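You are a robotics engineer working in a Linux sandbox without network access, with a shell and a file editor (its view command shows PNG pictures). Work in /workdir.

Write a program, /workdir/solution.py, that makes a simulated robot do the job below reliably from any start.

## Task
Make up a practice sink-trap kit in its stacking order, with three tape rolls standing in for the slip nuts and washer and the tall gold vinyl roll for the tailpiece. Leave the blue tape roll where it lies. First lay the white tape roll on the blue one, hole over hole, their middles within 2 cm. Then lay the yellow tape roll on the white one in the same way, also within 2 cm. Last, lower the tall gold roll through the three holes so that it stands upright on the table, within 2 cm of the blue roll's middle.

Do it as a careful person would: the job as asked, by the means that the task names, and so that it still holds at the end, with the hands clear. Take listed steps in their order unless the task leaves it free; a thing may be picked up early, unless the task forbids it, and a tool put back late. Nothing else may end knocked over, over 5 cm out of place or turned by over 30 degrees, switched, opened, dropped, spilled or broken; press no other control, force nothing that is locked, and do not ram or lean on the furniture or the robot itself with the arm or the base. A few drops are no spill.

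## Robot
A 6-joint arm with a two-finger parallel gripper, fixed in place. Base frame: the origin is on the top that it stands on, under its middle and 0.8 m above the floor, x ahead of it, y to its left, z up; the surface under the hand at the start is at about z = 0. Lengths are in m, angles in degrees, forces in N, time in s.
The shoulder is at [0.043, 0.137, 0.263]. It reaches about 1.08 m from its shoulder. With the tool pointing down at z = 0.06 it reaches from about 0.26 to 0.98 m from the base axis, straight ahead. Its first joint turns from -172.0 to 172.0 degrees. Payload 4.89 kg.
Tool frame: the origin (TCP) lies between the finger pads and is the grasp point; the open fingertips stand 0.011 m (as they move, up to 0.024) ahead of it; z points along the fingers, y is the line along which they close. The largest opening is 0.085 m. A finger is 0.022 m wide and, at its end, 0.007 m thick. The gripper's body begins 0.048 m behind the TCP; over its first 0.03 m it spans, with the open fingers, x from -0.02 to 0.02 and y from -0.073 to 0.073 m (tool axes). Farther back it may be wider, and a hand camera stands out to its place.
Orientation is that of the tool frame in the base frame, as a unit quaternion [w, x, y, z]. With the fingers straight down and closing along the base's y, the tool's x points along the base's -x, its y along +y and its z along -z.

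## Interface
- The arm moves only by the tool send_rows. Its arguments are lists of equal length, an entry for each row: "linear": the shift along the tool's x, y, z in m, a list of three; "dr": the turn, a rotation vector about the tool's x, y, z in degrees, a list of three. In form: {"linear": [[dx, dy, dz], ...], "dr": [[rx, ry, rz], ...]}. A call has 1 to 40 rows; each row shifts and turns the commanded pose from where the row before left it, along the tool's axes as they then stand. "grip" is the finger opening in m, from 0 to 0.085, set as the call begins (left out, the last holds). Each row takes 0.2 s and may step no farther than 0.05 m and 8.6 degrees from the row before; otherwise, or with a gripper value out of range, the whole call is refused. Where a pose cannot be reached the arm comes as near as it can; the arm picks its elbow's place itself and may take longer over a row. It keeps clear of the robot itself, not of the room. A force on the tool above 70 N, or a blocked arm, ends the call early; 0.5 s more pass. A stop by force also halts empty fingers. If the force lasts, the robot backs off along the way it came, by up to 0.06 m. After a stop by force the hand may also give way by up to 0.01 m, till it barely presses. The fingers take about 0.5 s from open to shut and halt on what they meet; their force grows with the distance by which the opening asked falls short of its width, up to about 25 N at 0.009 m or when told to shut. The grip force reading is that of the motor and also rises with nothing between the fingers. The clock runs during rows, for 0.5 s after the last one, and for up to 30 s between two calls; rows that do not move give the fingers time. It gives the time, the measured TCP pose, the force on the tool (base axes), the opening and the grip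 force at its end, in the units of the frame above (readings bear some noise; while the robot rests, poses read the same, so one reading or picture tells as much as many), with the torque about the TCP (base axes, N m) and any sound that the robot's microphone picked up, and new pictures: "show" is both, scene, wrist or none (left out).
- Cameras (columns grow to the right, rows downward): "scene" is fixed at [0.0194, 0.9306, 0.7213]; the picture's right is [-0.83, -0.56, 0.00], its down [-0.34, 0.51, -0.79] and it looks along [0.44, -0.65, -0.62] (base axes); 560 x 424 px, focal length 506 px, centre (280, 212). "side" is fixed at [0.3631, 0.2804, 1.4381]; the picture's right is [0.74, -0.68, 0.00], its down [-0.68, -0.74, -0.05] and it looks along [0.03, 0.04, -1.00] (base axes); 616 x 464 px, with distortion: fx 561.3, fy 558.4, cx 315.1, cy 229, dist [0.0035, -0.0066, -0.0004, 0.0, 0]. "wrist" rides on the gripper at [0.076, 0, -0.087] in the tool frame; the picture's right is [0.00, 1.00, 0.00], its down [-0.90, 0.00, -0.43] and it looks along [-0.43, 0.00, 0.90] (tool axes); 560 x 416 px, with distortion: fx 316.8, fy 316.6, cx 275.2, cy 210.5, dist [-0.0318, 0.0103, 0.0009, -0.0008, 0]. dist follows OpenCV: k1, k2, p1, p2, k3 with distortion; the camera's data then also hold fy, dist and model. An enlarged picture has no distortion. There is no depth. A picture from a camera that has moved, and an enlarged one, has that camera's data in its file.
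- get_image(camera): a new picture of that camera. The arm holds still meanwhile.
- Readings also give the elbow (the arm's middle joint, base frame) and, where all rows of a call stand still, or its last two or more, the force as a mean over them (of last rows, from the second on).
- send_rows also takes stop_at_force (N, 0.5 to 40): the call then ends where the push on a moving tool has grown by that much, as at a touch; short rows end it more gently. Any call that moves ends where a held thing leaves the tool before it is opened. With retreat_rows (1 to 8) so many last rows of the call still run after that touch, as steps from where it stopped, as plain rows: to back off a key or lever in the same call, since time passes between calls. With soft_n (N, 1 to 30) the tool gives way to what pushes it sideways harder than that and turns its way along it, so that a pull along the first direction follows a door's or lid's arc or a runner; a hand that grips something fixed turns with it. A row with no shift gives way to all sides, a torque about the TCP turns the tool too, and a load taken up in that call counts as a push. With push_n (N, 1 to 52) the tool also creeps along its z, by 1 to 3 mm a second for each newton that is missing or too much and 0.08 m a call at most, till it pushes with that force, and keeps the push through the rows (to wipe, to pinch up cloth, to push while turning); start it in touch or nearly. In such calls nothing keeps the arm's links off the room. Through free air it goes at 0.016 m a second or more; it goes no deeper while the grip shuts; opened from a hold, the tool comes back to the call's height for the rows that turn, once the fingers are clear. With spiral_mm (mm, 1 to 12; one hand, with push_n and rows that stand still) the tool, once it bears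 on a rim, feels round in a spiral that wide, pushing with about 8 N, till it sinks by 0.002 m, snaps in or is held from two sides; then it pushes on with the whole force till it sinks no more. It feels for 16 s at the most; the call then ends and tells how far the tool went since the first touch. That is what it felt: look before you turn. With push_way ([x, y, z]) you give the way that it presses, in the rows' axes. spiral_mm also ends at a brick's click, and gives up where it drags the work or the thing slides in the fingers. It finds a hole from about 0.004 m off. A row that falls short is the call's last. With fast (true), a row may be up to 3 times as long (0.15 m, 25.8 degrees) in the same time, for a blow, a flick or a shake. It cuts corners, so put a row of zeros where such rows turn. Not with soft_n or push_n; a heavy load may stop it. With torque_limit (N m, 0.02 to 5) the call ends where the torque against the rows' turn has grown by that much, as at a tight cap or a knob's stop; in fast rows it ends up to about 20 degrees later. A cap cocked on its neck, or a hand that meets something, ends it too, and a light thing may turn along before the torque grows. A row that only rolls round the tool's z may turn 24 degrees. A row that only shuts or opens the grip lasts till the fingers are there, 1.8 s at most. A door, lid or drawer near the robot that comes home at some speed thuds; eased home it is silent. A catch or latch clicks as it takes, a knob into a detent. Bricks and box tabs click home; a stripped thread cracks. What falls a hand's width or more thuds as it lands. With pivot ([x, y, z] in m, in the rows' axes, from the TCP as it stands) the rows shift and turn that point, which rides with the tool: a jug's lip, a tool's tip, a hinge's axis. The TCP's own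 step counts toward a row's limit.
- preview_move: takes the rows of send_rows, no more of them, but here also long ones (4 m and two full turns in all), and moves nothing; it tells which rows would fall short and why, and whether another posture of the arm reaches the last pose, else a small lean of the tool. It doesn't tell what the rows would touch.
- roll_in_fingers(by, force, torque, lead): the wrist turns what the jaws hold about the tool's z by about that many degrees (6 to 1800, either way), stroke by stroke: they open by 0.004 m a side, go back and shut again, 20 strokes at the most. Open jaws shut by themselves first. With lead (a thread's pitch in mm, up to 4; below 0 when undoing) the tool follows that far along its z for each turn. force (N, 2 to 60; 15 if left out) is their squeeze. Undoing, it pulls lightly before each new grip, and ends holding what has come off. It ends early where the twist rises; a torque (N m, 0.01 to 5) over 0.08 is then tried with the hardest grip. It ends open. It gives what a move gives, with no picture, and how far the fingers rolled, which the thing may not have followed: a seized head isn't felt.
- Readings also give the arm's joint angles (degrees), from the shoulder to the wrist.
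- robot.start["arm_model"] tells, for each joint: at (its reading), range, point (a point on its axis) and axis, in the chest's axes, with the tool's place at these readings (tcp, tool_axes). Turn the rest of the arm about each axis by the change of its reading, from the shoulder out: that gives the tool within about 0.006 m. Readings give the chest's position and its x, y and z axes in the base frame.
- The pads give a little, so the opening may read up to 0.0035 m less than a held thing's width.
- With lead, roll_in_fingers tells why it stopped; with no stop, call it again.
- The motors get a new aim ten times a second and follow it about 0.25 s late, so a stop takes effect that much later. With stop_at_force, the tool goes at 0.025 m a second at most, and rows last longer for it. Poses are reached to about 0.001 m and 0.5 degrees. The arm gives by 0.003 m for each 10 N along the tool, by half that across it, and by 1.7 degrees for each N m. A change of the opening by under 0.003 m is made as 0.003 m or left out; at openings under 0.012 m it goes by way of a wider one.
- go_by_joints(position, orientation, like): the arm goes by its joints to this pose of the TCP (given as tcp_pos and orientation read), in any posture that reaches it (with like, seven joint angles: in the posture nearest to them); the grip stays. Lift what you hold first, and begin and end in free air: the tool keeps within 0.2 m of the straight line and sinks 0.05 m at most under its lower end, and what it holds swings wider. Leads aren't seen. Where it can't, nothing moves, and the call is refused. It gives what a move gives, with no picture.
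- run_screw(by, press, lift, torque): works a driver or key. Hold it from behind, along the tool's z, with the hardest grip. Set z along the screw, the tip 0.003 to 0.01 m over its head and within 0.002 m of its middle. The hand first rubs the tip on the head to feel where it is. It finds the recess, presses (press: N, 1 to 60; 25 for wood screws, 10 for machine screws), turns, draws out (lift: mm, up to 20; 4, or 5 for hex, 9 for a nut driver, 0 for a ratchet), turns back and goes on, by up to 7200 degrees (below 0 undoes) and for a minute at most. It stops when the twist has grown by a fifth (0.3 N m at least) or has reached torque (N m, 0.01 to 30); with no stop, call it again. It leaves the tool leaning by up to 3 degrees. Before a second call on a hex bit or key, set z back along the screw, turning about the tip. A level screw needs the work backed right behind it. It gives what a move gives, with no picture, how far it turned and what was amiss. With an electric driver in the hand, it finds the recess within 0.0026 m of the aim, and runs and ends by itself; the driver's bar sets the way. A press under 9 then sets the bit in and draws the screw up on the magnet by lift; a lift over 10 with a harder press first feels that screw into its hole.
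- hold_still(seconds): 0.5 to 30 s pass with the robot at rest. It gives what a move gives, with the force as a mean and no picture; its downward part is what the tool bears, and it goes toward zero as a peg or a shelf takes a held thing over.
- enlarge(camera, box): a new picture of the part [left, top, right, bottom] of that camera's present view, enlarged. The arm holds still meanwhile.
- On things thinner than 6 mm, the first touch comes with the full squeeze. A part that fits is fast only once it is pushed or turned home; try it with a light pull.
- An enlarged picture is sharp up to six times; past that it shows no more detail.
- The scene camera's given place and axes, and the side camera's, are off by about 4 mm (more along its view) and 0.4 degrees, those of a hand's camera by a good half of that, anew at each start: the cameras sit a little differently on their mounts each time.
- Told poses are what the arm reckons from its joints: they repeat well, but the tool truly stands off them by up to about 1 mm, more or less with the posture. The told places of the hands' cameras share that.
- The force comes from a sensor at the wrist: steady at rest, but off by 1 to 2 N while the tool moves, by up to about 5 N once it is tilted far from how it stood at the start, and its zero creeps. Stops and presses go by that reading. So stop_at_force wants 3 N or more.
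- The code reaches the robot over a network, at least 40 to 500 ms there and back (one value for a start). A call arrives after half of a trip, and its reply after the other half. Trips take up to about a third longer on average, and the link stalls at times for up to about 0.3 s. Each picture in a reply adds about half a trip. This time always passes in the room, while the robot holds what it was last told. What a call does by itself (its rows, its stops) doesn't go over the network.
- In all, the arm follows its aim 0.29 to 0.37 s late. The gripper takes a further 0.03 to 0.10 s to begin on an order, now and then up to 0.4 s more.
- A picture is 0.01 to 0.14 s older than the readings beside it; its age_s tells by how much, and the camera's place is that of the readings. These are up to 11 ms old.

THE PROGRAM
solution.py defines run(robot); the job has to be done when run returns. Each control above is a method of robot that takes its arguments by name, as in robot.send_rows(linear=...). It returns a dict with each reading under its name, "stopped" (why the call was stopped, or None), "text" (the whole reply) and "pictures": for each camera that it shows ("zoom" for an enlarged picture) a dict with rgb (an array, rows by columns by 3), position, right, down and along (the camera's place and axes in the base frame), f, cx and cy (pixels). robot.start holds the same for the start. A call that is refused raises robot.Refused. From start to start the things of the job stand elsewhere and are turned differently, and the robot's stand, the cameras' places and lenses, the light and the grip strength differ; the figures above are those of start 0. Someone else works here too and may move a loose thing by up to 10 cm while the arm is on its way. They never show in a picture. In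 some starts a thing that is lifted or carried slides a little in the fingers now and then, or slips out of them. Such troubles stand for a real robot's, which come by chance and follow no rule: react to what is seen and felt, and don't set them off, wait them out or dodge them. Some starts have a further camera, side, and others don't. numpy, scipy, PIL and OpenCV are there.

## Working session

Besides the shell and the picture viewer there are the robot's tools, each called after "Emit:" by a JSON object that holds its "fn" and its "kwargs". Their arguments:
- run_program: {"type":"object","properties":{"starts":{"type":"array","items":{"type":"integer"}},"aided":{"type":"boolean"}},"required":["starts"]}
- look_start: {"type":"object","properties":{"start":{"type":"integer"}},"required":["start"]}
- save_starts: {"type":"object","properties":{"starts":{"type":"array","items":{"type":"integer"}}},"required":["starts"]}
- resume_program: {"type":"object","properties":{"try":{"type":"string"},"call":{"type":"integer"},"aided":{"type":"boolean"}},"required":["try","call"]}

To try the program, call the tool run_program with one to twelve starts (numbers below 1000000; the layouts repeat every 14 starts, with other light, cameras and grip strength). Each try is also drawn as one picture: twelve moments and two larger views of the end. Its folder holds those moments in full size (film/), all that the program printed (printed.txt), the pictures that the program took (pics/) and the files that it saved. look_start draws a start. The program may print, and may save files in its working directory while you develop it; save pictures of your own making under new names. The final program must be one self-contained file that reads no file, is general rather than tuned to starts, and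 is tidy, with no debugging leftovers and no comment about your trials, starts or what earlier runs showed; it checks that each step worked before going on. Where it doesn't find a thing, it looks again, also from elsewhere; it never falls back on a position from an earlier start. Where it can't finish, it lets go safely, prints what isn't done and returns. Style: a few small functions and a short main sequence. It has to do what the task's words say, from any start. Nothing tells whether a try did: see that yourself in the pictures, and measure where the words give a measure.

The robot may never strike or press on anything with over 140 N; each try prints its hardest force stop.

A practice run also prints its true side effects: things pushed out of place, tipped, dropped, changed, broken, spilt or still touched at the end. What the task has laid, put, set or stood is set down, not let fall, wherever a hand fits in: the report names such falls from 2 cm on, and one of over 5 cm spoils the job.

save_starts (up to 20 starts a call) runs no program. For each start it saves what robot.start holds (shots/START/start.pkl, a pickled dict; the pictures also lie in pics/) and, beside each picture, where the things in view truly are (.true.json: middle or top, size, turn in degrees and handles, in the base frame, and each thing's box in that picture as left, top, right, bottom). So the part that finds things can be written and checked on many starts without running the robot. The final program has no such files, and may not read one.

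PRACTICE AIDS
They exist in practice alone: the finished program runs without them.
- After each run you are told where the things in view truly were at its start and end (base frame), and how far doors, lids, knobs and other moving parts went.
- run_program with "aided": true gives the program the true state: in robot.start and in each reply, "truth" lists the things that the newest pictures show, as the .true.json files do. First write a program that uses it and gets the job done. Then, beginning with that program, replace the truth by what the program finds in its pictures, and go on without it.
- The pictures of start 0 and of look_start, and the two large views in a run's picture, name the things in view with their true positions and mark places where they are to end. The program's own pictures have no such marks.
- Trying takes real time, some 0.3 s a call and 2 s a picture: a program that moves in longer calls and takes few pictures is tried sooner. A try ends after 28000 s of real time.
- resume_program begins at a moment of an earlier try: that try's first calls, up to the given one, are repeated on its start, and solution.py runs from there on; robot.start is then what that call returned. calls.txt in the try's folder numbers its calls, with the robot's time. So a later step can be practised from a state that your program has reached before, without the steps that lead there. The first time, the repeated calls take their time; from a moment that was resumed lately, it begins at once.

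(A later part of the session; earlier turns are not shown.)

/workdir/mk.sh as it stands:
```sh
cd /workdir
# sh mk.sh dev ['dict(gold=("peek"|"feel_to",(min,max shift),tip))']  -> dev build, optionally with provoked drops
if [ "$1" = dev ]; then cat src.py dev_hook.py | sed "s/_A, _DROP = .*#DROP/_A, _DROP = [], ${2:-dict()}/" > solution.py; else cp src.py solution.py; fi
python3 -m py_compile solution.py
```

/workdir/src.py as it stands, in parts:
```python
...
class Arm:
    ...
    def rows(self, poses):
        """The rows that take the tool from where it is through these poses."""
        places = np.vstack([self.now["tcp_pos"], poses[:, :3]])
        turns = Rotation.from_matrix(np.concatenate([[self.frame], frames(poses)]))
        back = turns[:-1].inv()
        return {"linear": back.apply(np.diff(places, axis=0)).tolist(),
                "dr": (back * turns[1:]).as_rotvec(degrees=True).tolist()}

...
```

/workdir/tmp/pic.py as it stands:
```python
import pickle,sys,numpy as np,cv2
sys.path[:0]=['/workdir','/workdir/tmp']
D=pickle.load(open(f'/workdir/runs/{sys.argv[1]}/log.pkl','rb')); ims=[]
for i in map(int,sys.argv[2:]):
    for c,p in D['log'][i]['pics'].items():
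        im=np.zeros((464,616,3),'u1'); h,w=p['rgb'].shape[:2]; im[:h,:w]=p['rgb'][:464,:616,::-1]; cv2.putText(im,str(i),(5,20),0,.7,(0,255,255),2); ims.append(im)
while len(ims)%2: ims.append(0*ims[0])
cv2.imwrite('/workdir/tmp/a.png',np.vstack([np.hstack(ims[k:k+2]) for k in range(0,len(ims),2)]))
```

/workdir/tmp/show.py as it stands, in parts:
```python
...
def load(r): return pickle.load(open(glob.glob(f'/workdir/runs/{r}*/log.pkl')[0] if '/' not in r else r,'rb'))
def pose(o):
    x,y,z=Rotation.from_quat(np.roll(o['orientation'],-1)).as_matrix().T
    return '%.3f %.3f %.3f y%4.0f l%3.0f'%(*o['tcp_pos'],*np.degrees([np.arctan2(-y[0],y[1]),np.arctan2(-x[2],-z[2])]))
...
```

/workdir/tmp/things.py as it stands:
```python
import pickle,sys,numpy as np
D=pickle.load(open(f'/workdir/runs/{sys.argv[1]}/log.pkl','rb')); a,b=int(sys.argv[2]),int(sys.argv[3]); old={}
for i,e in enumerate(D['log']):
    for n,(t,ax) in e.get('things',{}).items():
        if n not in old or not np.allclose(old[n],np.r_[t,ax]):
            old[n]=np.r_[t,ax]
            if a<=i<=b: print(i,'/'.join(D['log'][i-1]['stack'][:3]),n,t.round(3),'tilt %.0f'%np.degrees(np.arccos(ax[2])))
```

```bash
cd /workdir && sh mk.sh dev && grep -n "_DROP = " solution.py
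```

```text
915:_A, _DROP = [], dict()
```

Emit:
{"fn": "run_program", "kwargs": {"starts": [49,52,55,46,54,47], "aided": true}}

```text
start 49: the program ran to its end; ended at 210 s after 120 calls; force stops 0; side effects: none; picture: runs/014_start49/film.png
truly, at the start (base frame, m): masking tape middle [0.475, 0.535, 0.013], turned 123.0 degrees; masking tape middle [0.508, 0.224, 0.013], turned -135.0 degrees; masking tape middle [0.731, 0.563, 0.013], turned -104.0 degrees; vinyl roll middle [0.574, 0.317, 0.153], turned 172.0 degrees
truly, at the end (base frame, m): masking tape middle [0.506, 0.221, 0.038], turned 161.0 degrees; masking tape middle [0.508, 0.224, 0.013], turned -135.0 degrees; masking tape middle [0.502, 0.217, 0.063], turned -9.0 degrees; vinyl roll middle [0.507, 0.218, 0.153], turned 166.0 degrees; craft table top [0.728, 0.262, 0.0], turned -135.0 degrees
truly, parts that move: weeding pen button slides from 0 (shut) to 5 (open) mm: -0 at the start, -0 to -0 on the way, -0 at the end; heat gun switch turns from -12 (shut) to 12 (open) degrees: -12 at the start, -12 to -12 on the way, -12 at the end; UV lamp key slides from 0 (shut) to 2 (open) mm: -0 at the start, -0 to -0 on the way, -0 at the end
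Done: the kit is made up.

start 52: the program ran to its end; ended at 218 s after 137 calls; force stops 0; side effects: none; picture: runs/014_start52/film.png
truly, at the start (base frame, m): masking tape middle [0.471, 0.506, 0.013], turned 157.0 degrees; masking tape middle [0.384, 0.258, 0.013], turned -135.0 degrees; masking tape middle [0.754, 0.681, 0.013], turned 109.0 degrees; vinyl roll middle [0.527, 0.314, 0.153], turned -99.0 degrees
truly, at the end (base frame, m): masking tape middle [0.383, 0.259, 0.038], turned 153.0 degrees; masking tape middle [0.384, 0.258, 0.013], turned -135.0 degrees; masking tape middle [0.39, 0.267, 0.063], turned 114.0 degrees; vinyl roll middle [0.386, 0.262, 0.153], turned -89.0 degrees; craft table top [0.728, 0.262, 0.0], turned -135.0 degrees
truly, parts that move: heat gun switch turns from -12 (shut) to 12 (open) degrees: -12 at the start, -12 to -12 on the way, -12 at the end; weeding pen button slides from 0 (shut) to 5 (open) mm: -0 at the start, -0 to -0 on the way, -0 at the end
Trouble: the gold roll slipped out of the fingers
Done: the kit is made up.

start 55: the program ran to its end; ended at 280 s after 185 calls; force stops 0; side effects: none; picture: runs/014_start55/film.png
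truly, at the start (base frame, m): masking tape middle [0.098, 0.687, 0.013], turned 9.0 degrees; masking tape middle [0.124, 0.422, 0.013], turned -90.0 degrees; masking tape middle [0.152, 0.886, 0.013], turned 67.0 degrees; vinyl roll middle [0.264, 0.554, 0.153], turned -63.0 degrees
truly, at the end (base frame, m): masking tape middle [0.125, 0.421, 0.038], turned 12.0 degrees; masking tape middle [0.124, 0.422, 0.013], turned -90.0 degrees; masking tape middle [0.125, 0.421, 0.063], turned -33.0 degrees; vinyl roll middle [0.123, 0.419, 0.153], turned -50.0 degrees; craft table top [0.33, 0.7, 0.0], turned -90.0 degrees
truly, parts that move: alcohol spray trigger turns from 0 (shut) to 20 (open) degrees: -0 at the start, -0 to -0 on the way, -0 at the end; weeding pen button slides from 0 (shut) to 5 (open) mm: -0 at the start, -0 to -0 on the way, -0 at the end
Trouble: the white roll slipped out of the fingers
Trouble: the white roll slipped out of the fingers
Done: the kit is made up.

start 46: the program ran to its end; ended at 213 s after 120 calls; force stops 0; side effects: none; picture: runs/014_start46/film.png
truly, at the start (base frame, m): masking tape middle [0.411, 0.436, 0.013], turned 118.0 degrees; masking tape middle [0.494, 0.087, 0.013], turned -135.0 degrees; masking tape middle [0.649, 0.629, 0.013], turned 40.0 degrees; vinyl roll middle [0.564, 0.236, 0.153], turned -136.0 degrees; craft table top [0.728, 0.262, 0.0], turned -135.0 degrees; weeding pen middle [0.668, 0.089, 0.007], turned -24.0 degrees; blank tumbler middle [0.474, -0.085, 0.103], turned -135.0 degrees; weeding pen button middle [0.693, 0.151, 0.006], slid to -0.0 (shut 0.0, open 0.005); vinyl sheet middle [0.762, -0.006, 0.0], its own corners [[0.642, 0.13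, 0.0], [0.606, -0.096, 0.0], [0.881, -0.141, 0.0], [0.918, 0.085, 0.0]], 100% lying open; snowflake tumbler middle [0.743, 0.266, 0.037], turned -156.0 degrees; long vinyl strip middle [0.709, 0.28, 0.012], its own corners [[0.717, 0.231, 0.027], [0.696, 0.343, 0.002], [0.702, 0.343, 0.001], [0.719, 0.231, 0.021]], 100% lying open; cured tumbler middle [0.612, -0.23, 0.103], turned -135.0 degrees; tumbler cradle middle [0.371, 0.025, 0.021], turned -135.0 degrees; vinyl overhang middle [0.702, 0.36, 0.036], its own corners [[0.7, 0.364, 0.0], [0.7, 0.364, 0.0], [0.704, 0.355, 0.0], [0.704, 0.355, 0.0]], 39% lying open; key ring blank middle [0.696, -0.189, 0.002], turned -105.0 degrees; sanding block middle [0.456, -0.194, 0.015], turned -45.0 degrees
truly, at the end (base frame, m): masking tape middle [0.496, 0.085, 0.038], turned 112.0 degrees; masking tape middle [0.494, 0.087, 0.013], turned -135.0 degrees; masking tape middle [0.496, 0.087, 0.063], turned 77.0 degrees; vinyl roll middle [0.496, 0.088, 0.153], turned -153.0 degrees; craft table top [0.728, 0.262, 0.0], turned -135.0 degrees; blank tumbler middle [0.474, -0.085, 0.103], turned -135.0 degrees
truly, parts that move: weeding pen button slides from 0 (shut) to 5 (open) mm: -0 at the start, -0 to -0 on the way, -0 at the end; alcohol spray trigger turns from 0 (shut) to 20 (open) degrees: -0 at the start, -0 to -0 on the way, -0 at the end; epoxy resin pump slides from 0 (shut) to 16 (open) mm: -0 at the start, -0 to -0 on the way, -0 at the end; UV lamp key slides from 0 (shut) to 2 (open) mm: -0 at the start, -0 to -0 on the way, -0 at the end; UV lamp tray slides from 0 (shut) to 85 (open) mm: 0 at the start, 0 to 0 on the way, 0 at the end
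Done: the kit is made up.

start 54: the program ran to its end; ended at 183 s after 114 calls; force stops 0; side effects: none; picture: runs/014_start54/film.png
truly, at the start (base frame, m): masking tape middle [0.36, 0.47, 0.013], turned 7.0 degrees; masking tape middle [0.275, 0.241, 0.013], turned -135.0 degrees; masking tape middle [0.667, 0.596, 0.013], turned 55.0 degrees; vinyl roll middle [0.485, 0.219, 0.153], turned -17.0 degrees; craft table top [0.693, 0.297, 0.0], turned -135.0 degrees; blank tumbler middle [0.438, -0.049, 0.103], turned -135.0 degrees; tumbler cradle middle [0.336, 0.06, 0.021], turned -135.0 degrees; cured tumbler middle [0.576, -0.194, 0.103], turned -135.0 degrees; sanding block middle [0.421, -0.159, 0.015], turned -45.0 degrees; vinyl wad middle [0.302, -0.067, 0.01], turned -135.0 degrees; weeding pen middle [0.632, 0.124, 0.007], turned -24.0 degrees; scrap dish middle [0.293, -0.074, 0.015], turned -135.0 degrees; vinyl wad middle [0.283, -0.085, 0.011], turned -135.0 degrees; weeding pen button middle [0.658, 0.186, 0.006], slid to -0.0 (shut 0.0, open 0.005); mixing cup middle [0.378, -0.23, 0.031], turned -135.0 degrees; vinyl sheet middle [0.726, 0.03, 0.0], its own corners [[0.607, 0.165, 0.0], [0.57, -0.061, 0.0], [0.846, -0.106, 0.0], [0.882, 0.12, 0.0]], 100% lying open
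truly, at the end (base frame, m): masking tape middle [0.275, 0.243, 0.038], turned -17.0 degrees; masking tape middle [0.275, 0.241, 0.013], turned -135.0 degrees; masking tape middle [0.274, 0.244, 0.063], turned 9.0 degrees; vinyl roll middle [0.275, 0.242, 0.153], turned 85.0 degrees; craft table top [0.693, 0.297, 0.0], turned -135.0 degrees
truly, parts that move: weeding pen button slides from 0 (shut) to 5 (open) mm: -0 at the start, -0 to -0 on the way, -0 at the end; alcohol spray trigger turns from 0 (shut) to 20 (open) degrees: -0 at the start, -0 to -0 on the way, -0 at the end
Done: the kit is made up.

start 47: the program ran to its end; ended at 350 s after 187 calls; force stops 0; side effects: vinyl roll tipped; picture: runs/014_start47/film.png
truly, at the start (base frame, m): masking tape middle [0.119, 0.782, 0.013], turned -28.0 degrees; masking tape middle [0.15, 0.448, 0.013], turned -90.0 degrees; masking tape middle [0.329, 0.867, 0.013], turned 78.0 degrees; vinyl roll middle [0.281, 0.503, 0.153], turned -105.0 degrees; craft table top [0.33, 0.7, 0.0], turned -90.0 degrees; vinyl overhang middle [0.242, 0.751, 0.036], its own corners [[0.238, 0.752, 0.0], [0.238, 0.752, 0.0], [0.247, 0.749, 0.0], [0.247, 0.749, 0.0]], 39% lying open
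truly, at the end (base frame, m): masking tape middle [0.148, 0.446, 0.038], turned -30.0 degrees; masking tape middle [0.15, 0.448, 0.013], turned -90.0 degrees; masking tape middle [0.146, 0.445, 0.063], turned 117.0 degrees; vinyl roll middle [0.148, 0.444, 0.153], turned 98.0 degrees; craft table top [0.33, 0.7, 0.0], turned -90.0 degrees
truly, parts that move: alcohol spray trigger turns from 0 (shut) to 20 (open) degrees: -0 at the start, -0 to -0 on the way, -0 at the end; weeding pen button slides from 0 (shut) to 5 (open) mm: -0 at the start, -0 to -0 on the way, -0 at the end
Trouble: the yellow roll is no longer in its place
Done: the kit is made up.
```

```bash
cd /workdir && python3 tmp/show.py 014_start47 88 200 | cut -c1-230 | sed 's/stopped in row.*tool got/TOUCH/'; python3 tmp/things.py 014_start47 60 200
```

```text
88 148s assemble/set_down/release/grip 0.110 0.472 0.080 y  42 l 44 g0.0457 F [-0.5, -2.0, 0.8]   ('m', 0.146, 0.445, 0.063, 0)
89 150s assemble/set_down/release/rise/glide 0.111 0.473 0.221 y  42 l 44 g0.0457 F [-1.0, -1.2, 0.4]  
90 152s assemble/set_down/release/grip 0.111 0.473 0.221 y  42 l 44 g0.0853 F [-0.9, -1.4, 0.4]  
92 155s assemble/inspect/travel/glide 0.053 0.421 0.217 y  42 l 44 g0.0853 F [-0.2, -2.1, 0.5]  
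95 160s assemble/pick/inspect/travel/glide 0.133 0.482 0.313 y  88 l 22 g0.0853 F [-0.8, -0.9, 0.4]  
96 163s assemble/pick/inspect/travel/glide 0.227 0.490 0.441 y 111 l-14 g0.0853 F [-0.3, -0.7, 0.5]  
97 165s assemble/pick/inspect/travel/glide 0.280 0.510 0.414 y 114 l-20 g0.0853 F [-0.2, -0.9, 0.5]  
99 168s assemble/pick/glide 0.285 0.503 0.325 y 114 l-20 g0.0713 F [0.0, -1.0, 0.0]  
100 171s assemble/pick/feel_to 0.283 0.503 0.275 y 114 l-20 g0.0713 F [-0.4, -1.3, 1.0]  
101 173s assemble/pick/grip 0.283 0.503 0.275 y 114 l-20 g0.0446 F [-0.3, -1.2, 4.0]   ('v', 0.284, 0.504, 0.153, 0)
102 176s assemble/pick/glide 0.283 0.502 0.414 y 114 l-20 g0.0446 F [0.1, -0.7, -1.1]   ('v', 0.284, 0.503, 0.291, 0)
104 180s assemble/peek/travel/glide 0.212 0.514 0.414 y  99 l-20 g0.0446 F [0.7, -0.7, -0.5]   ('v', 0.214, 0.515, 0.291, 1)
105 182s assemble/peek/travel/glide 0.177 0.475 0.414 y  76 l-20 g0.0446 F [0.5, 0.1, -1.1]   ('v', 0.179, 0.475, 0.291, 0)
106 184s assemble/peek/travel/glide 0.147 0.440 0.415 y  66 l-20 g0.0446 F [0.8, 0.5, -0.9]   ('v', 0.147, 0.441, 0.292, 0)
109 186s assemble/set_down/travel/glide 0.148 0.442 0.415 y  66 l-20 g0.0446 F [0.0, 0.4, -1.9]   ('v', 0.149, 0.442, 0.292, 1)
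112 189s assemble/set_down/travel/glide 0.148 0.441 0.416 y  66 l-35 g0.0446 F [0.1, -0.3, -0.8]   ('v', 0.135, 0.413, 0.297, 15)
113 194s assemble/set_down/feel_to 0.148 0.442 0.347 y  66 l-35 g0.0446 F [0.2, 0.0, 1.2] stopped in row 23: the force on the tool changed by as much as was asked; the commanded pose now lies on the row's line, as far along as the
114 196s assemble/set_down/glide 0.148 0.442 0.415 y  66 l-36 g0.0446 F [0.3, -0.1, -1.1]  
116 199s assemble/peek/travel/glide 0.148 0.442 0.416 y  48 l-35 g0.0446 F [0.0, 0.0, -0.9]   ('v', 0.127, 0.418, 0.297, 15)
119 205s free_hand/put_aside/set_down/travel/glide 0.129 0.770 0.416 y -36 l-35 g0.0446 F [-0.6, 0.5, -1.1]   ('v', 0.103, 0.789, 0.297, 15)
120 214s free_hand/put_aside/set_down/feel_to 0.131 0.768 0.281 y -36 l-35 g0.0446 F [-0.4, 0.1, -1.0]   ('v', 0.105, 0.787, 0.162, 15)
121 217s free_hand/put_aside/set_down/feel_to 0.131 0.768 0.271 y -36 l-36 g0.0446 F [-1.0, -0.2, 0.8] stopped in row 14: the force on the tool changed by as much as was asked; the commanded pose now lies on the row's line, as far
122 219s free_hand/put_aside/set_down/release/grip 0.131 0.768 0.271 y -36 l-36 g0.0713 F [-1.3, -0.2, 0.4]   ('v', 0.213, 0.691, 0.021, 90)
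123 222s free_hand/put_aside/set_down/release/rise/glide 0.130 0.769 0.411 y -36 l-36 g0.0713 F [-0.8, 0.1, -0.1]  
124 224s free_hand/put_aside/set_down/release/grip 0.130 0.769 0.411 y -36 l-36 g0.0853 F [-0.6, 0.1, 0.0]  
125 225s free_hand/grip 0.130 0.769 0.411 y -36 l-36 g0.0853 F [-0.7, 0.3, -0.1]  
127 232s survey/locate/look_down/travel/glide 0.157 0.707 0.440 y  85 l  2 g0.0853 F [-1.0, -0.4, 0.7]  
129 235s survey/locate/look_down/glide 0.092 0.713 0.440 y  85 l  2 g0.0853 F [0.0, -0.2, 0.9]  
133 239s survey/search/locate/look_down/travel/glide 0.227 0.619 0.440 y  78 l  2 g0.0853 F [-0.1, -0.2, 1.2]  
135 241s survey/search/locate/look_down/glide 0.165 0.633 0.440 y  77 l  2 g0.0853 F [0.3, -0.2, 0.0]  
138 245s survey/locate/look_down/travel/glide 0.184 0.454 0.440 y  79 l -9 g0.0853 F [-0.6, 0.1, 0.7]  
140 248s survey/locate/look_down/glide 0.121 0.467 0.440 y  79 l -9 g0.0853 F [0.0, -0.5, 1.2]  
143 256s clear_way/pick/inspect/travel/glide 0.072 0.780 0.166 y -30 l 34 g0.0853 F [0.7, -1.8, 1.0]  
144 258s clear_way/pick/glide 0.113 0.757 0.076 y -30 l 34 g0.0713 F [-0.1, -1.8, 1.1]  
145 261s clear_way/pick/feel_to 0.114 0.757 0.027 y -30 l 34 g0.0713 F [0.7, -1.3, 1.9]  
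146 263s clear_way/pick/grip 0.114 0.757 0.027 y -30 l 34 g0.0418 F [0.4, -0.3, 0.3]   ('v', 0.219, 0.698, 0.021, 90)
147 266s clear_way/pick/glide 0.113 0.757 0.166 y -30 l 34 g0.0418 F [0.4, -1.1, -0.3]   ('v', 0.219, 0.698, 0.16, 90)
149 272s clear_way/put_aside/set_down/travel/glide 0.131 0.730 0.417 y  -6 l-56 g0.0418 F [-1.1, 0.8, -1.4]   ('v', 0.12, 0.732, 0.297, 177)
150 281s clear_way/put_aside/set_down/feel_to 0.130 0.730 0.281 y  -6 l-56 g0.0418 F [-1.3, 1.0, -1.6]   ('v', 0.119, 0.732, 0.161, 177)
151 284s clear_way/put_aside/set_down/feel_to 0.130 0.730 0.274 y  -6 l-56 g0.0418 F [-0.8, 1.5, 0.4] stopped in row 11: the force on the tool changed by as much as was asked; the commanded pose now lies on the row's line, as far 
152 286s clear_way/put_aside/set_down/release/grip 0.130 0.730 0.274 y  -6 l-56 g0.0680 F [-0.7, 1.7, 0.0]   ('v', 0.112, 0.734, 0.153, 180)
153 288s clear_way/put_aside/set_down/release/rise/glide 0.130 0.730 0.414 y  -6 l-56 g0.0680 F [-1.0, 0.7, -0.2]  
154 290s clear_way/put_aside/set_down/release/grip 0.130 0.730 0.414 y  -6 l-56 g0.0850 F [-0.4, 0.5, -0.5]  
156 297s clear_way/survey/locate/look_down/travel/glide 0.156 0.668 0.440 y  85 l  2 g0.0850 F [0.3, -0.2, 0.7]  
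158 299s clear_way/survey/locate/look_down/glide 0.092 0.672 0.441 y  85 l  2 g0.0850 F [0.4, -0.8, 0.1]  
161 303s clear_way/survey/locate/look_down/travel/glide 0.185 0.455 0.441 y  79 l -9 g0.0850 F [0.3, -0.7, 1.0]  
163 305s clear_way/survey/locate/look_down/glide 0.122 0.468 0.439 y  78 l -9 g0.0850 F [0.6, -0.9, 0.6]  
167 310s assemble/pick/inspect/travel/glide 0.116 0.731 0.413 y  72 l -0 g0.0850 F [-0.7, -1.6, 1.1]  
169 312s assemble/pick/glide 0.115 0.731 0.323 y  72 l  0 g0.0709 F [0.8, -0.3, 1.2]  
170 315s assemble/pick/feel_to 0.115 0.731 0.272 y  72 l -0 g0.0709 F [0.3, -1.2, 0.8]  
171 317s assemble/pick/grip 0.115 0.731 0.273 y  72 l -0 g0.0439 F [0.5, -0.4, 0.8]   ('v', 0.114, 0.733, 0.153, 179)
172 320s assemble/pick/glide 0.116 0.732 0.413 y  72 l -0 g0.0439 F [0.3, -1.0, -0.3]   ('v', 0.116, 0.733, 0.293, 180)
174 326s assemble/peek/travel/glide 0.147 0.442 0.412 y  66 l  0 g0.0439 F [0.2, -0.9, -0.6]   ('v', 0.147, 0.444, 0.292, 179)
177 328s assemble/set_down/travel/glide 0.147 0.442 0.413 y  66 l  0 g0.0439 F [0.0, -0.2, -0.4]  
179 337s assemble/set_down/feel_to 0.147 0.442 0.281 y  66 l  0 g0.0439 F [-0.1, 0.1, -1.1]   ('v', 0.147, 0.444, 0.16, 179)
180 340s assemble/set_down/feel_to 0.147 0.441 0.273 y  66 l -0 g0.0439 F [0.4, -0.5, 0.7] stopped in row 11: the force on the tool changed by as much as was asked; the commanded pose now lies on the row's line, as far along as th
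181 342s assemble/set_down/release/grip 0.147 0.441 0.273 y  66 l -0 g0.0706 F [0.5, -0.3, 0.4]  
182 344s assemble/set_down/release/rise/glide 0.147 0.441 0.413 y  66 l -0 g0.0706 F [0.1, 0.0, -0.2]  
183 346s assemble/set_down/release/grip 0.147 0.441 0.413 y  66 l -0 g0.0853 F [0.1, -0.2, -0.1]  
185 348s assemble/inspect/travel/glide 0.148 0.441 0.413 y  66 l -0 g0.0853 F [-0.6, -0.3, 0.5]  
187 350s rise/glide 0.148 0.441 0.463 y  66 l  0 g0.0853 F [-0.9, -0.2, -0.1]  
63 assemble/set_down/feel_to white [0.149 0.445 0.05 ] tilt 0
69 assemble/inspect/view white [0.151 0.441 0.05 ] tilt 0
74 assemble/pick/inspect yellow [0.326 0.863 0.025] tilt 0
83 assemble/peek/view white [0.146 0.44  0.05 ] tilt 0
88 assemble/set_down/feel_to yellow [0.148 0.443 0.075] tilt 0
94 assemble/inspect/view yellow [0.145 0.438 0.075] tilt 0
99 assemble/pick/inspect gold [0.284 0.503 0.305] tilt 0
108 assemble/peek/view yellow [0.148 0.439 0.075] tilt 0
122 free_hand/put_aside/set_down gold [0.13  0.77  0.305] tilt 0
132 survey/search/<genexpr> gold [0.336 0.601 0.022] tilt 90
137 survey/search/locate gold [0.346 0.604 0.022] tilt 90
142 survey/locate/look_down gold [0.09  0.771 0.022] tilt 90
142 survey/locate/look_down yellow [0.149 0.439 0.075] tilt 0
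152 clear_way/put_aside/set_down gold [0.13  0.73  0.305] tilt 0
160 clear_way/survey/locate gold [0.116 0.732 0.305] tilt 0
165 clear_way/survey/locate yellow [0.149 0.439 0.075] tilt 0
169 assemble/pick/inspect gold [0.115 0.731 0.305] tilt 0
176 assemble/peek/view yellow [0.147 0.439 0.075] tilt 0
181 assemble/set_down/feel_to gold [0.148 0.441 0.305] tilt 0
187 assemble/inspect/view gold [0.15  0.441 0.305] tilt 0
```

View /workdir/runs/014_start47/film.png

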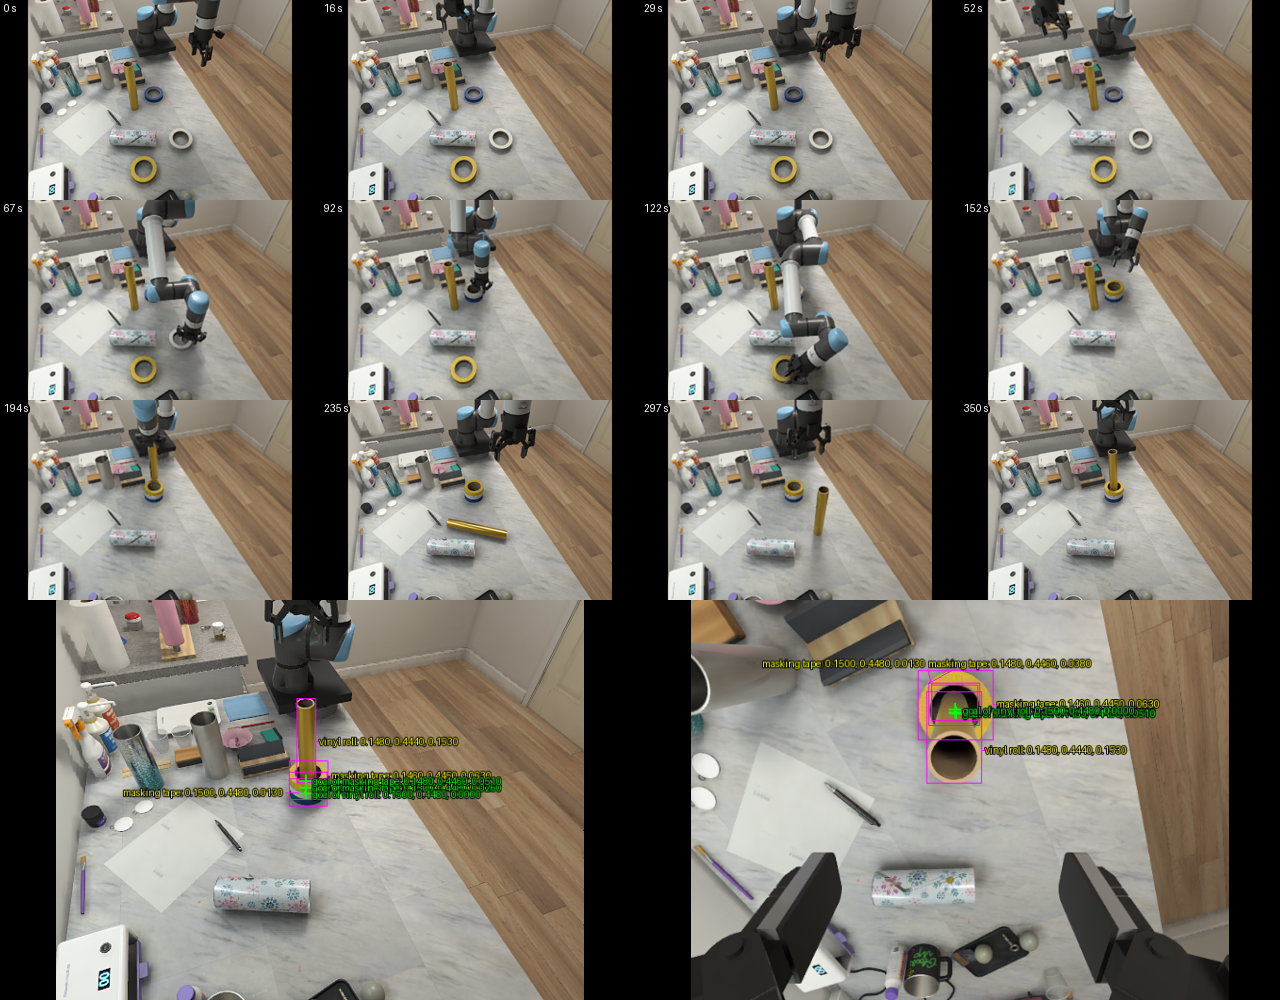

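```bash
cd /workdir && python3 tmp/pic.py 014_start47 107 110 117 178; python3 - <<'E'
import pickle,glob,sys,numpy as np
sys.path[:0]=['/workdir','/workdir/tmp']
import show
for f in sorted(glob.glob('/workdir/runs/01*/log.pkl')):
    D=pickle.load(open(f,'rb'))['log']
    for i,e in enumerate(D):
        if e['call']=='get_image' and 'hang' in e['stack']:
            o=[d['out'] for d in D[:i] if d['call']=='send_rows'][-1]
            tr=[t for t in e['out'].get('truth',[]) if t['name']=='vinyl roll']
            print(f.split('/')[-2],i,show.pose(o),[(t['centre'],t['tilt']) for t in tr])
E
```

```text
010_start14 249 0.410 0.440 0.391 y  36 l 24 [([0.409, 0.439, 0.261], 0)]
010_start14 285 0.569 0.226 0.395 y   6 l -0 [([0.569, 0.226, 0.263], 0)]
010_start15 189 0.151 0.671 0.395 y  66 l  0 [([0.152, 0.671, 0.263], 0)]
010_start17 188 0.135 0.399 0.394 y  72 l -4 [([0.134, 0.399, 0.263], 0)]
011_start20 123 0.145 0.430 0.395 y  66 l -0 [([0.144, 0.43, 0.263], 0)]
011_start21 107 0.508 0.224 0.395 y  -6 l -0 [([0.509, 0.224, 0.263], 0)]
011_start22 101 0.343 0.031 0.395 y  -6 l -0 [([0.344, 0.033, 0.262], 1)]
011_start23 102 0.406 0.234 0.395 y  18 l -0 [([0.406, 0.234, 0.234], 0)]
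011_start23 110 0.407 0.234 0.395 y  18 l  0 [([0.408, 0.234, 0.234], 0)]
011_start23 118 0.406 0.234 0.395 y  18 l  0 [([0.407, 0.234, 0.234], 0)]
011_start23 126 0.406 0.235 0.395 y  18 l -0 [([0.406, 0.234, 0.234], 0)]
011_start23 131 0.430 0.469 0.394 y  36 l  0 [([0.43, 0.469, 0.233], 0)]
011_start23 160 0.407 0.234 0.395 y  18 l -0 [([0.408, 0.234, 0.262], 0)]
011_start24 105 0.381 0.259 0.396 y  24 l -0 [([0.382, 0.26, 0.263], 0)]
011_start25 108 0.181 0.509 0.395 y  60 l -0 [([0.181, 0.51, 0.262], 0)]
011_start26 103 0.274 0.242 0.393 y -78 l-12 [([0.274, 0.242, 0.263], 1)]
011_start27 102 0.119 0.420 0.395 y  66 l -4 [([0.121, 0.423, 0.261], 0)]
012_start28 99 0.569 0.228 0.403 y  12 l -4 [([0.565, 0.227, 0.281], 0)]
012_start28 121 0.360 0.500 0.407 y  42 l 44 [([0.365, 0.501, 0.281], 1)]
012_start28 150 0.569 0.228 0.403 y  12 l  0 [([0.568, 0.229, 0.283], 1)]
012_start30 101 0.487 0.269 0.403 y  18 l -0 [([0.487, 0.268, 0.282], 0)]
012_start33 132 0.145 0.449 0.403 y  66 l -0 [([0.147, 0.445, 0.232], 1)]
012_start33 135 0.145 0.450 0.403 y  66 l  2 [([0.15, 0.451, 0.233], 2)]
012_start33 179 -0.090 0.750 0.407 y  84 l 44 [([-0.085, 0.798, 0.286], 23)]
012_start33 217 -0.100 0.610 0.406 y  90 l 44 [([-0.101, 0.618, 0.279], 1)]
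012_start33 250 0.144 0.449 0.403 y  66 l  0 [([0.144, 0.449, 0.282], 1)]
012_start35 106 0.507 0.225 0.403 y  12 l -0 [([0.505, 0.224, 0.282], 0)]
012_start35 130 0.680 -0.040 0.407 y -18 l 44 [([0.685, -0.042, 0.282], 180)]
012_start35 159 0.507 0.224 0.403 y  13 l  0 [([0.505, 0.224, 0.282], 180)]
012_start36 100 0.346 0.033 0.403 y  -6 l -0 [([0.345, 0.034, 0.282], 1)]
012_start36 164 0.411 -0.620 0.406 y -78 l 44 [([0.413, -0.629, 0.29], 4)]
013_start30 101 0.487 0.269 0.413 y  18 l -0 [([0.489, 0.266, 0.292], 1)]
013_start37 129 0.413 0.227 0.413 y  18 l -0 [([0.412, 0.225, 0.293], 0)]
013_start38 142 0.383 0.259 0.413 y  24 l -0 [([0.383, 0.259, 0.294], 0)]
013_start38 169 0.383 0.259 0.414 y  24 l -8 [([0.385, 0.26, 0.292], 1)]
013_start39 133 0.187 0.506 0.413 y  60 l -0 [([0.186, 0.507, 0.292], 0)]
013_start39 160 0.185 0.506 0.413 y  60 l -0 [([0.185, 0.507, 0.293], 0)]
013_start40 204 0.273 0.242 0.414 y  84 l 12 [([0.273, 0.243, 0.293], 0)]
014_start46 111 0.496 0.086 0.413 y  -6 l -0 [([0.495, 0.086, 0.294], 1)]
014_start47 110 0.148 0.442 0.415 y  66 l-20 [([0.149, 0.442, 0.292], 1)]
014_start47 178 0.147 0.442 0.413 y  66 l  0 [([0.148, 0.444, 0.292], 180)]
014_start49 111 0.503 0.217 0.413 y  12 l  0 [([0.506, 0.219, 0.293], 0)]
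014_start52 129 0.385 0.260 0.412 y  24 l  0 [([0.385, 0.261, 0.265], 0)]
014_start54 105 0.276 0.244 0.414 y  84 l 12 [([0.275, 0.242, 0.291], 0)]
014_start55 176 0.127 0.420 0.413 y  66 l -4 [([0.125, 0.419, 0.292], 1)]
```

View /workdir/tmp/a.png

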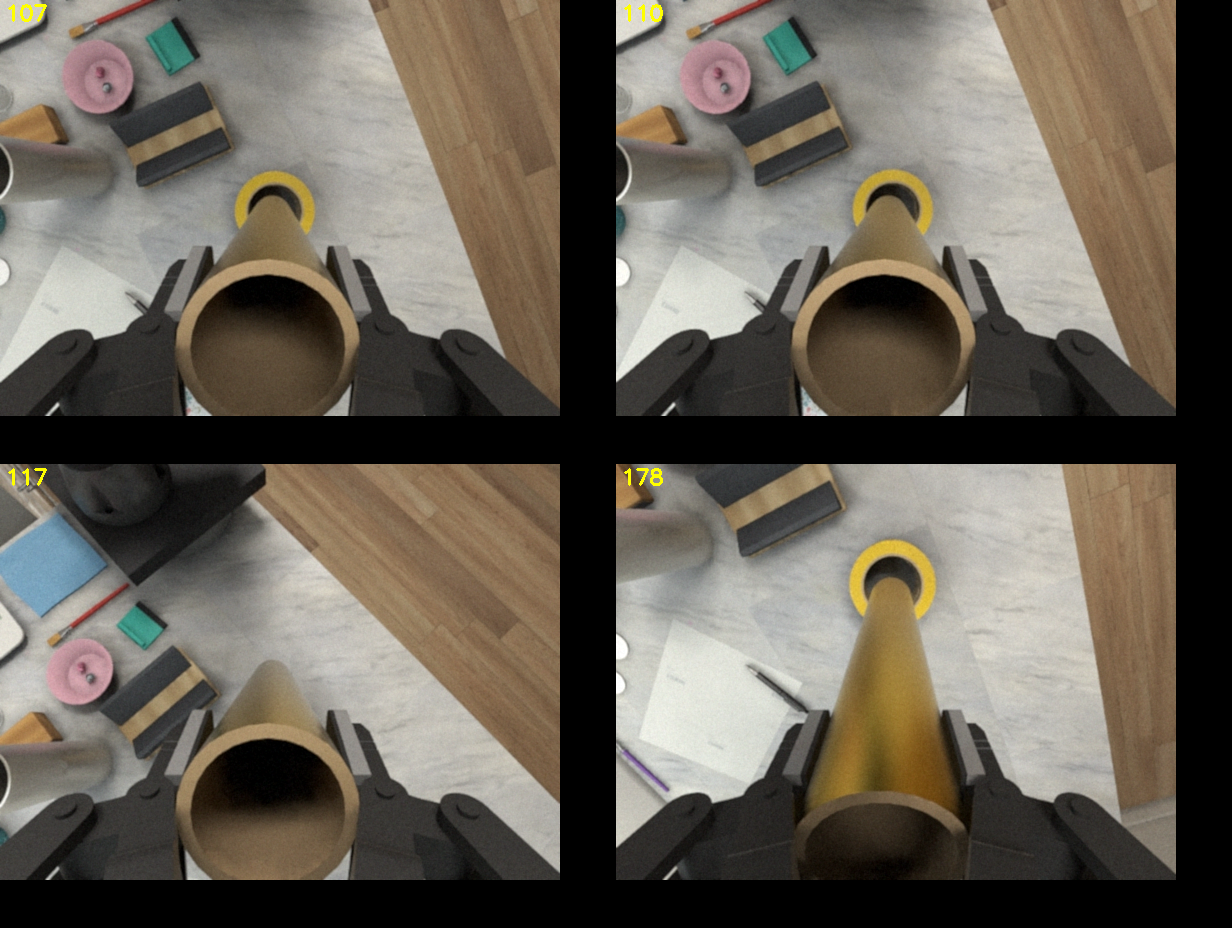

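```bash
cd /workdir && cat > tmp/t14.py <<'E'
# held thing's place in the tool frame along each carry
import pickle,glob,sys,numpy as np
sys.path[:0]=['/workdir','/workdir/tmp']
from scipy.spatial.transform import Rotation
n=0
for f in sorted(glob.glob('/workdir/runs/*/log.pkl')):
    try: D=pickle.load(open(f,'rb'))['log']
    except Exception as e: continue
    ref=None; rows=[]
    for i,e in enumerate(D):
        if e['call']!='send_rows' or 'truth' not in e['out']: continue
        o=e['out']; g=o['finger_gap']; kw=e['kw']
        if kw.get('grip')==0 and g>.01: held='vinyl roll' if g>.035 else 'masking tape'; rows=[]; ref=True
        elif ref and (kw.get('grip',0)>0 or g<.008):
            n+=1
            if rows:
                R=np.array([r[1:] for r in rows]); d=R-R[0]
                if abs(d[:,:3]).max()>4 or abs(d[:,3]).max()>2 or g<.008: print(f.split('/')[-2],held[0],'LOST' if g<.008 else '',[ (r[0],*map(int,x)) for k,(r,x) in enumerate(zip(rows,d)) if k and abs(x-d[k-1]).max()>2.5])
            ref=None
        if ref:
            p=np.array(o['tcp_pos']); c=[t for t in o['truth'] if t['name']==held and 'centre' in t]
            if not c: continue
            t=min(c,key=lambda t:np.linalg.norm(np.array(t['centre'])-p+[0,0,.1*(held[0]=='v')]))
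            F=Rotation.from_quat(np.roll(o['orientation'],-1)).as_matrix(); y=F[:,1]; x=np.cross(y,[0,0,1]); d=np.array(t['centre'])-p
            rows.append((i,1000*d@x,1000*d@y,1000*d[2],min(t['tilt'],180-t['tilt'])))
print(n)
E
python3 tmp/t14.py | cut -c1-200
```

```text
007_start12 m  [(53, 1, 0, -2, 3)]
007_start12 m  [(90, 0, 0, -7, 0), (92, 0, 0, -12, 0)]
007_start13 m  [(56, 0, 0, -1, 3), (58, -1, 0, -2, 7)]
007_start13 m LOST []
007_start2 m LOST []
008_start10 v  [(153, -16, 0, 0, 7), (160, -13, 0, 0, 6), (167, -20, 0, 1, 9)]
008_start13 m LOST []
008_start13 m  [(86, 1, 0, -1, 8)]
008_start13 m  [(110, 1, 0, -1, 5)]
008_start2 m  [(72, 1, 0, 0, 4)]
008_start2 v  [(96, -18, 0, 1, 8), (98, -15, 0, -1, 5)]
008_start8 v  [(99, -17, 0, 0, 7)]
009_start10 v LOST []
009_start10 v  [(121, 32, 0, -85, -39), (122, 84, 0, -123, -66), (123, 139, 0, -134, -90)]
009_start5 v LOST []
009_start7 v LOST []
009_start7 v  [(125, 117, 0, -108, -90)]
009_start7 v  [(281, 1, 0, -10, -4), (282, 99, 0, -132, -72), (283, 145, 0, -138, -89)]
010_start14 m LOST []
010_start14 m  [(92, 0, 1, -2, 4)]
010_start14 m LOST []
010_start14 m LOST []
010_start14 m  [(200, -1, 0, -5, 0), (202, 2, 0, -5, -14)]
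010_start14 v LOST []
010_start15 m LOST []
010_start15 m  [(103, -3, 0, -1, -13)]
010_start15 m LOST []
010_start15 m  [(162, -1, -35, 25, 1)]
010_start17 m LOST []
010_start17 m  [(100, 3, 0, 1, -14)]
010_start17 m LOST []
010_start17 m  [(161, 10, 0, 0, -36)]
010_start18 m LOST []
010_start18 m  [(98, -2, -1, 0, -6), (99, -5, 0, 0, -15)]
010_start18 m LOST []
011_start20 m  [(77, 0, 0, -4, 0)]
011_start20 v LOST []
011_start22 m  [(52, 0, 0, 0, 4)]
011_start23 m  [(78, 0, 0, -6, 0)]
011_start23 v  [(96, 0, 0, -29, 0)]
011_start25 m  [(56, 0, 0, 0, 7)]
011_start25 m  [(77, 0, 0, -4, 2)]
012_start28 v LOST []
012_start28 v  [(120, 130, -1, -120, -89)]
012_start30 v LOST []
012_start33 m LOST []
012_start33 v LOST [(126, 0, -2, -51, 2), (134, 4, -2, -51, 2)]
012_start33 v LOST []
012_start33 v  [(176, 11, 0, -56, -30), (178, 174, 0, -116, -67)]
012_start33 v  [(210, 37, 0, -84, -42), (211, 40, 0, -87, -44), (212, 74, 0, -110, -63), (213, 134, 0, -121, -89)]
012_start35 m  [(78, 1, 0, -1, 5), (80, 3, -1, -2, 9)]
012_start35 v LOST []
012_start35 v  [(127, 37, 0, -84, -43), (128, 68, 0, -107, -62), (129, 130, 0, -120, -90)]
012_start36 m  [(55, 0, 0, 0, 5), (56, 0, 0, -1, 8)]
012_start36 v LOST []
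012_start36 v  [(161, 26, 1, -94, -32), (162, 71, 0, -123, -60), (163, 119, 0, -133, -76)]
013_start30 v LOST []
013_start30 v  [(122, -131, 0, -115, -89)]
013_start37 v LOST []
013_start38 m  [(51, 0, 0, 0, 4), (57, 0, 0, 0, 7)]
013_start38 v LOST []
013_start39 m LOST []
013_start39 m  [(88, -1, 0, 0, 4)]
013_start39 m  [(106, 0, 0, 0, 3)]
013_start39 v LOST []
013_start40 m LOST []
013_start40 m LOST [(110, 0, 0, -7, 4)]
013_start40 m LOST []
013_start40 m  [(175, 0, 0, 0, 2)]
013_start40 v LOST []
014_start47 m  [(86, 1, 0, -1, 3)]
014_start47 v  [(112, -31, 0, 3, 15)]
014_start47 v  [(149, -131, 0, -113, -87)]
014_start52 m  [(54, -1, 0, 0, 4)]
014_start52 m  [(79, 9, 0, -12, 19), (88, 7, -1, -6, 11)]
014_start52 v LOST []
014_start52 v  [(123, 0, 0, -26, 0)]
014_start54 m  [(74, 0, 0, -2, 4)]
014_start55 m LOST []
014_start55 m LOST []
014_start55 m  [(125, 0, 0, 0, 4)]
014_start55 m  []
188
```

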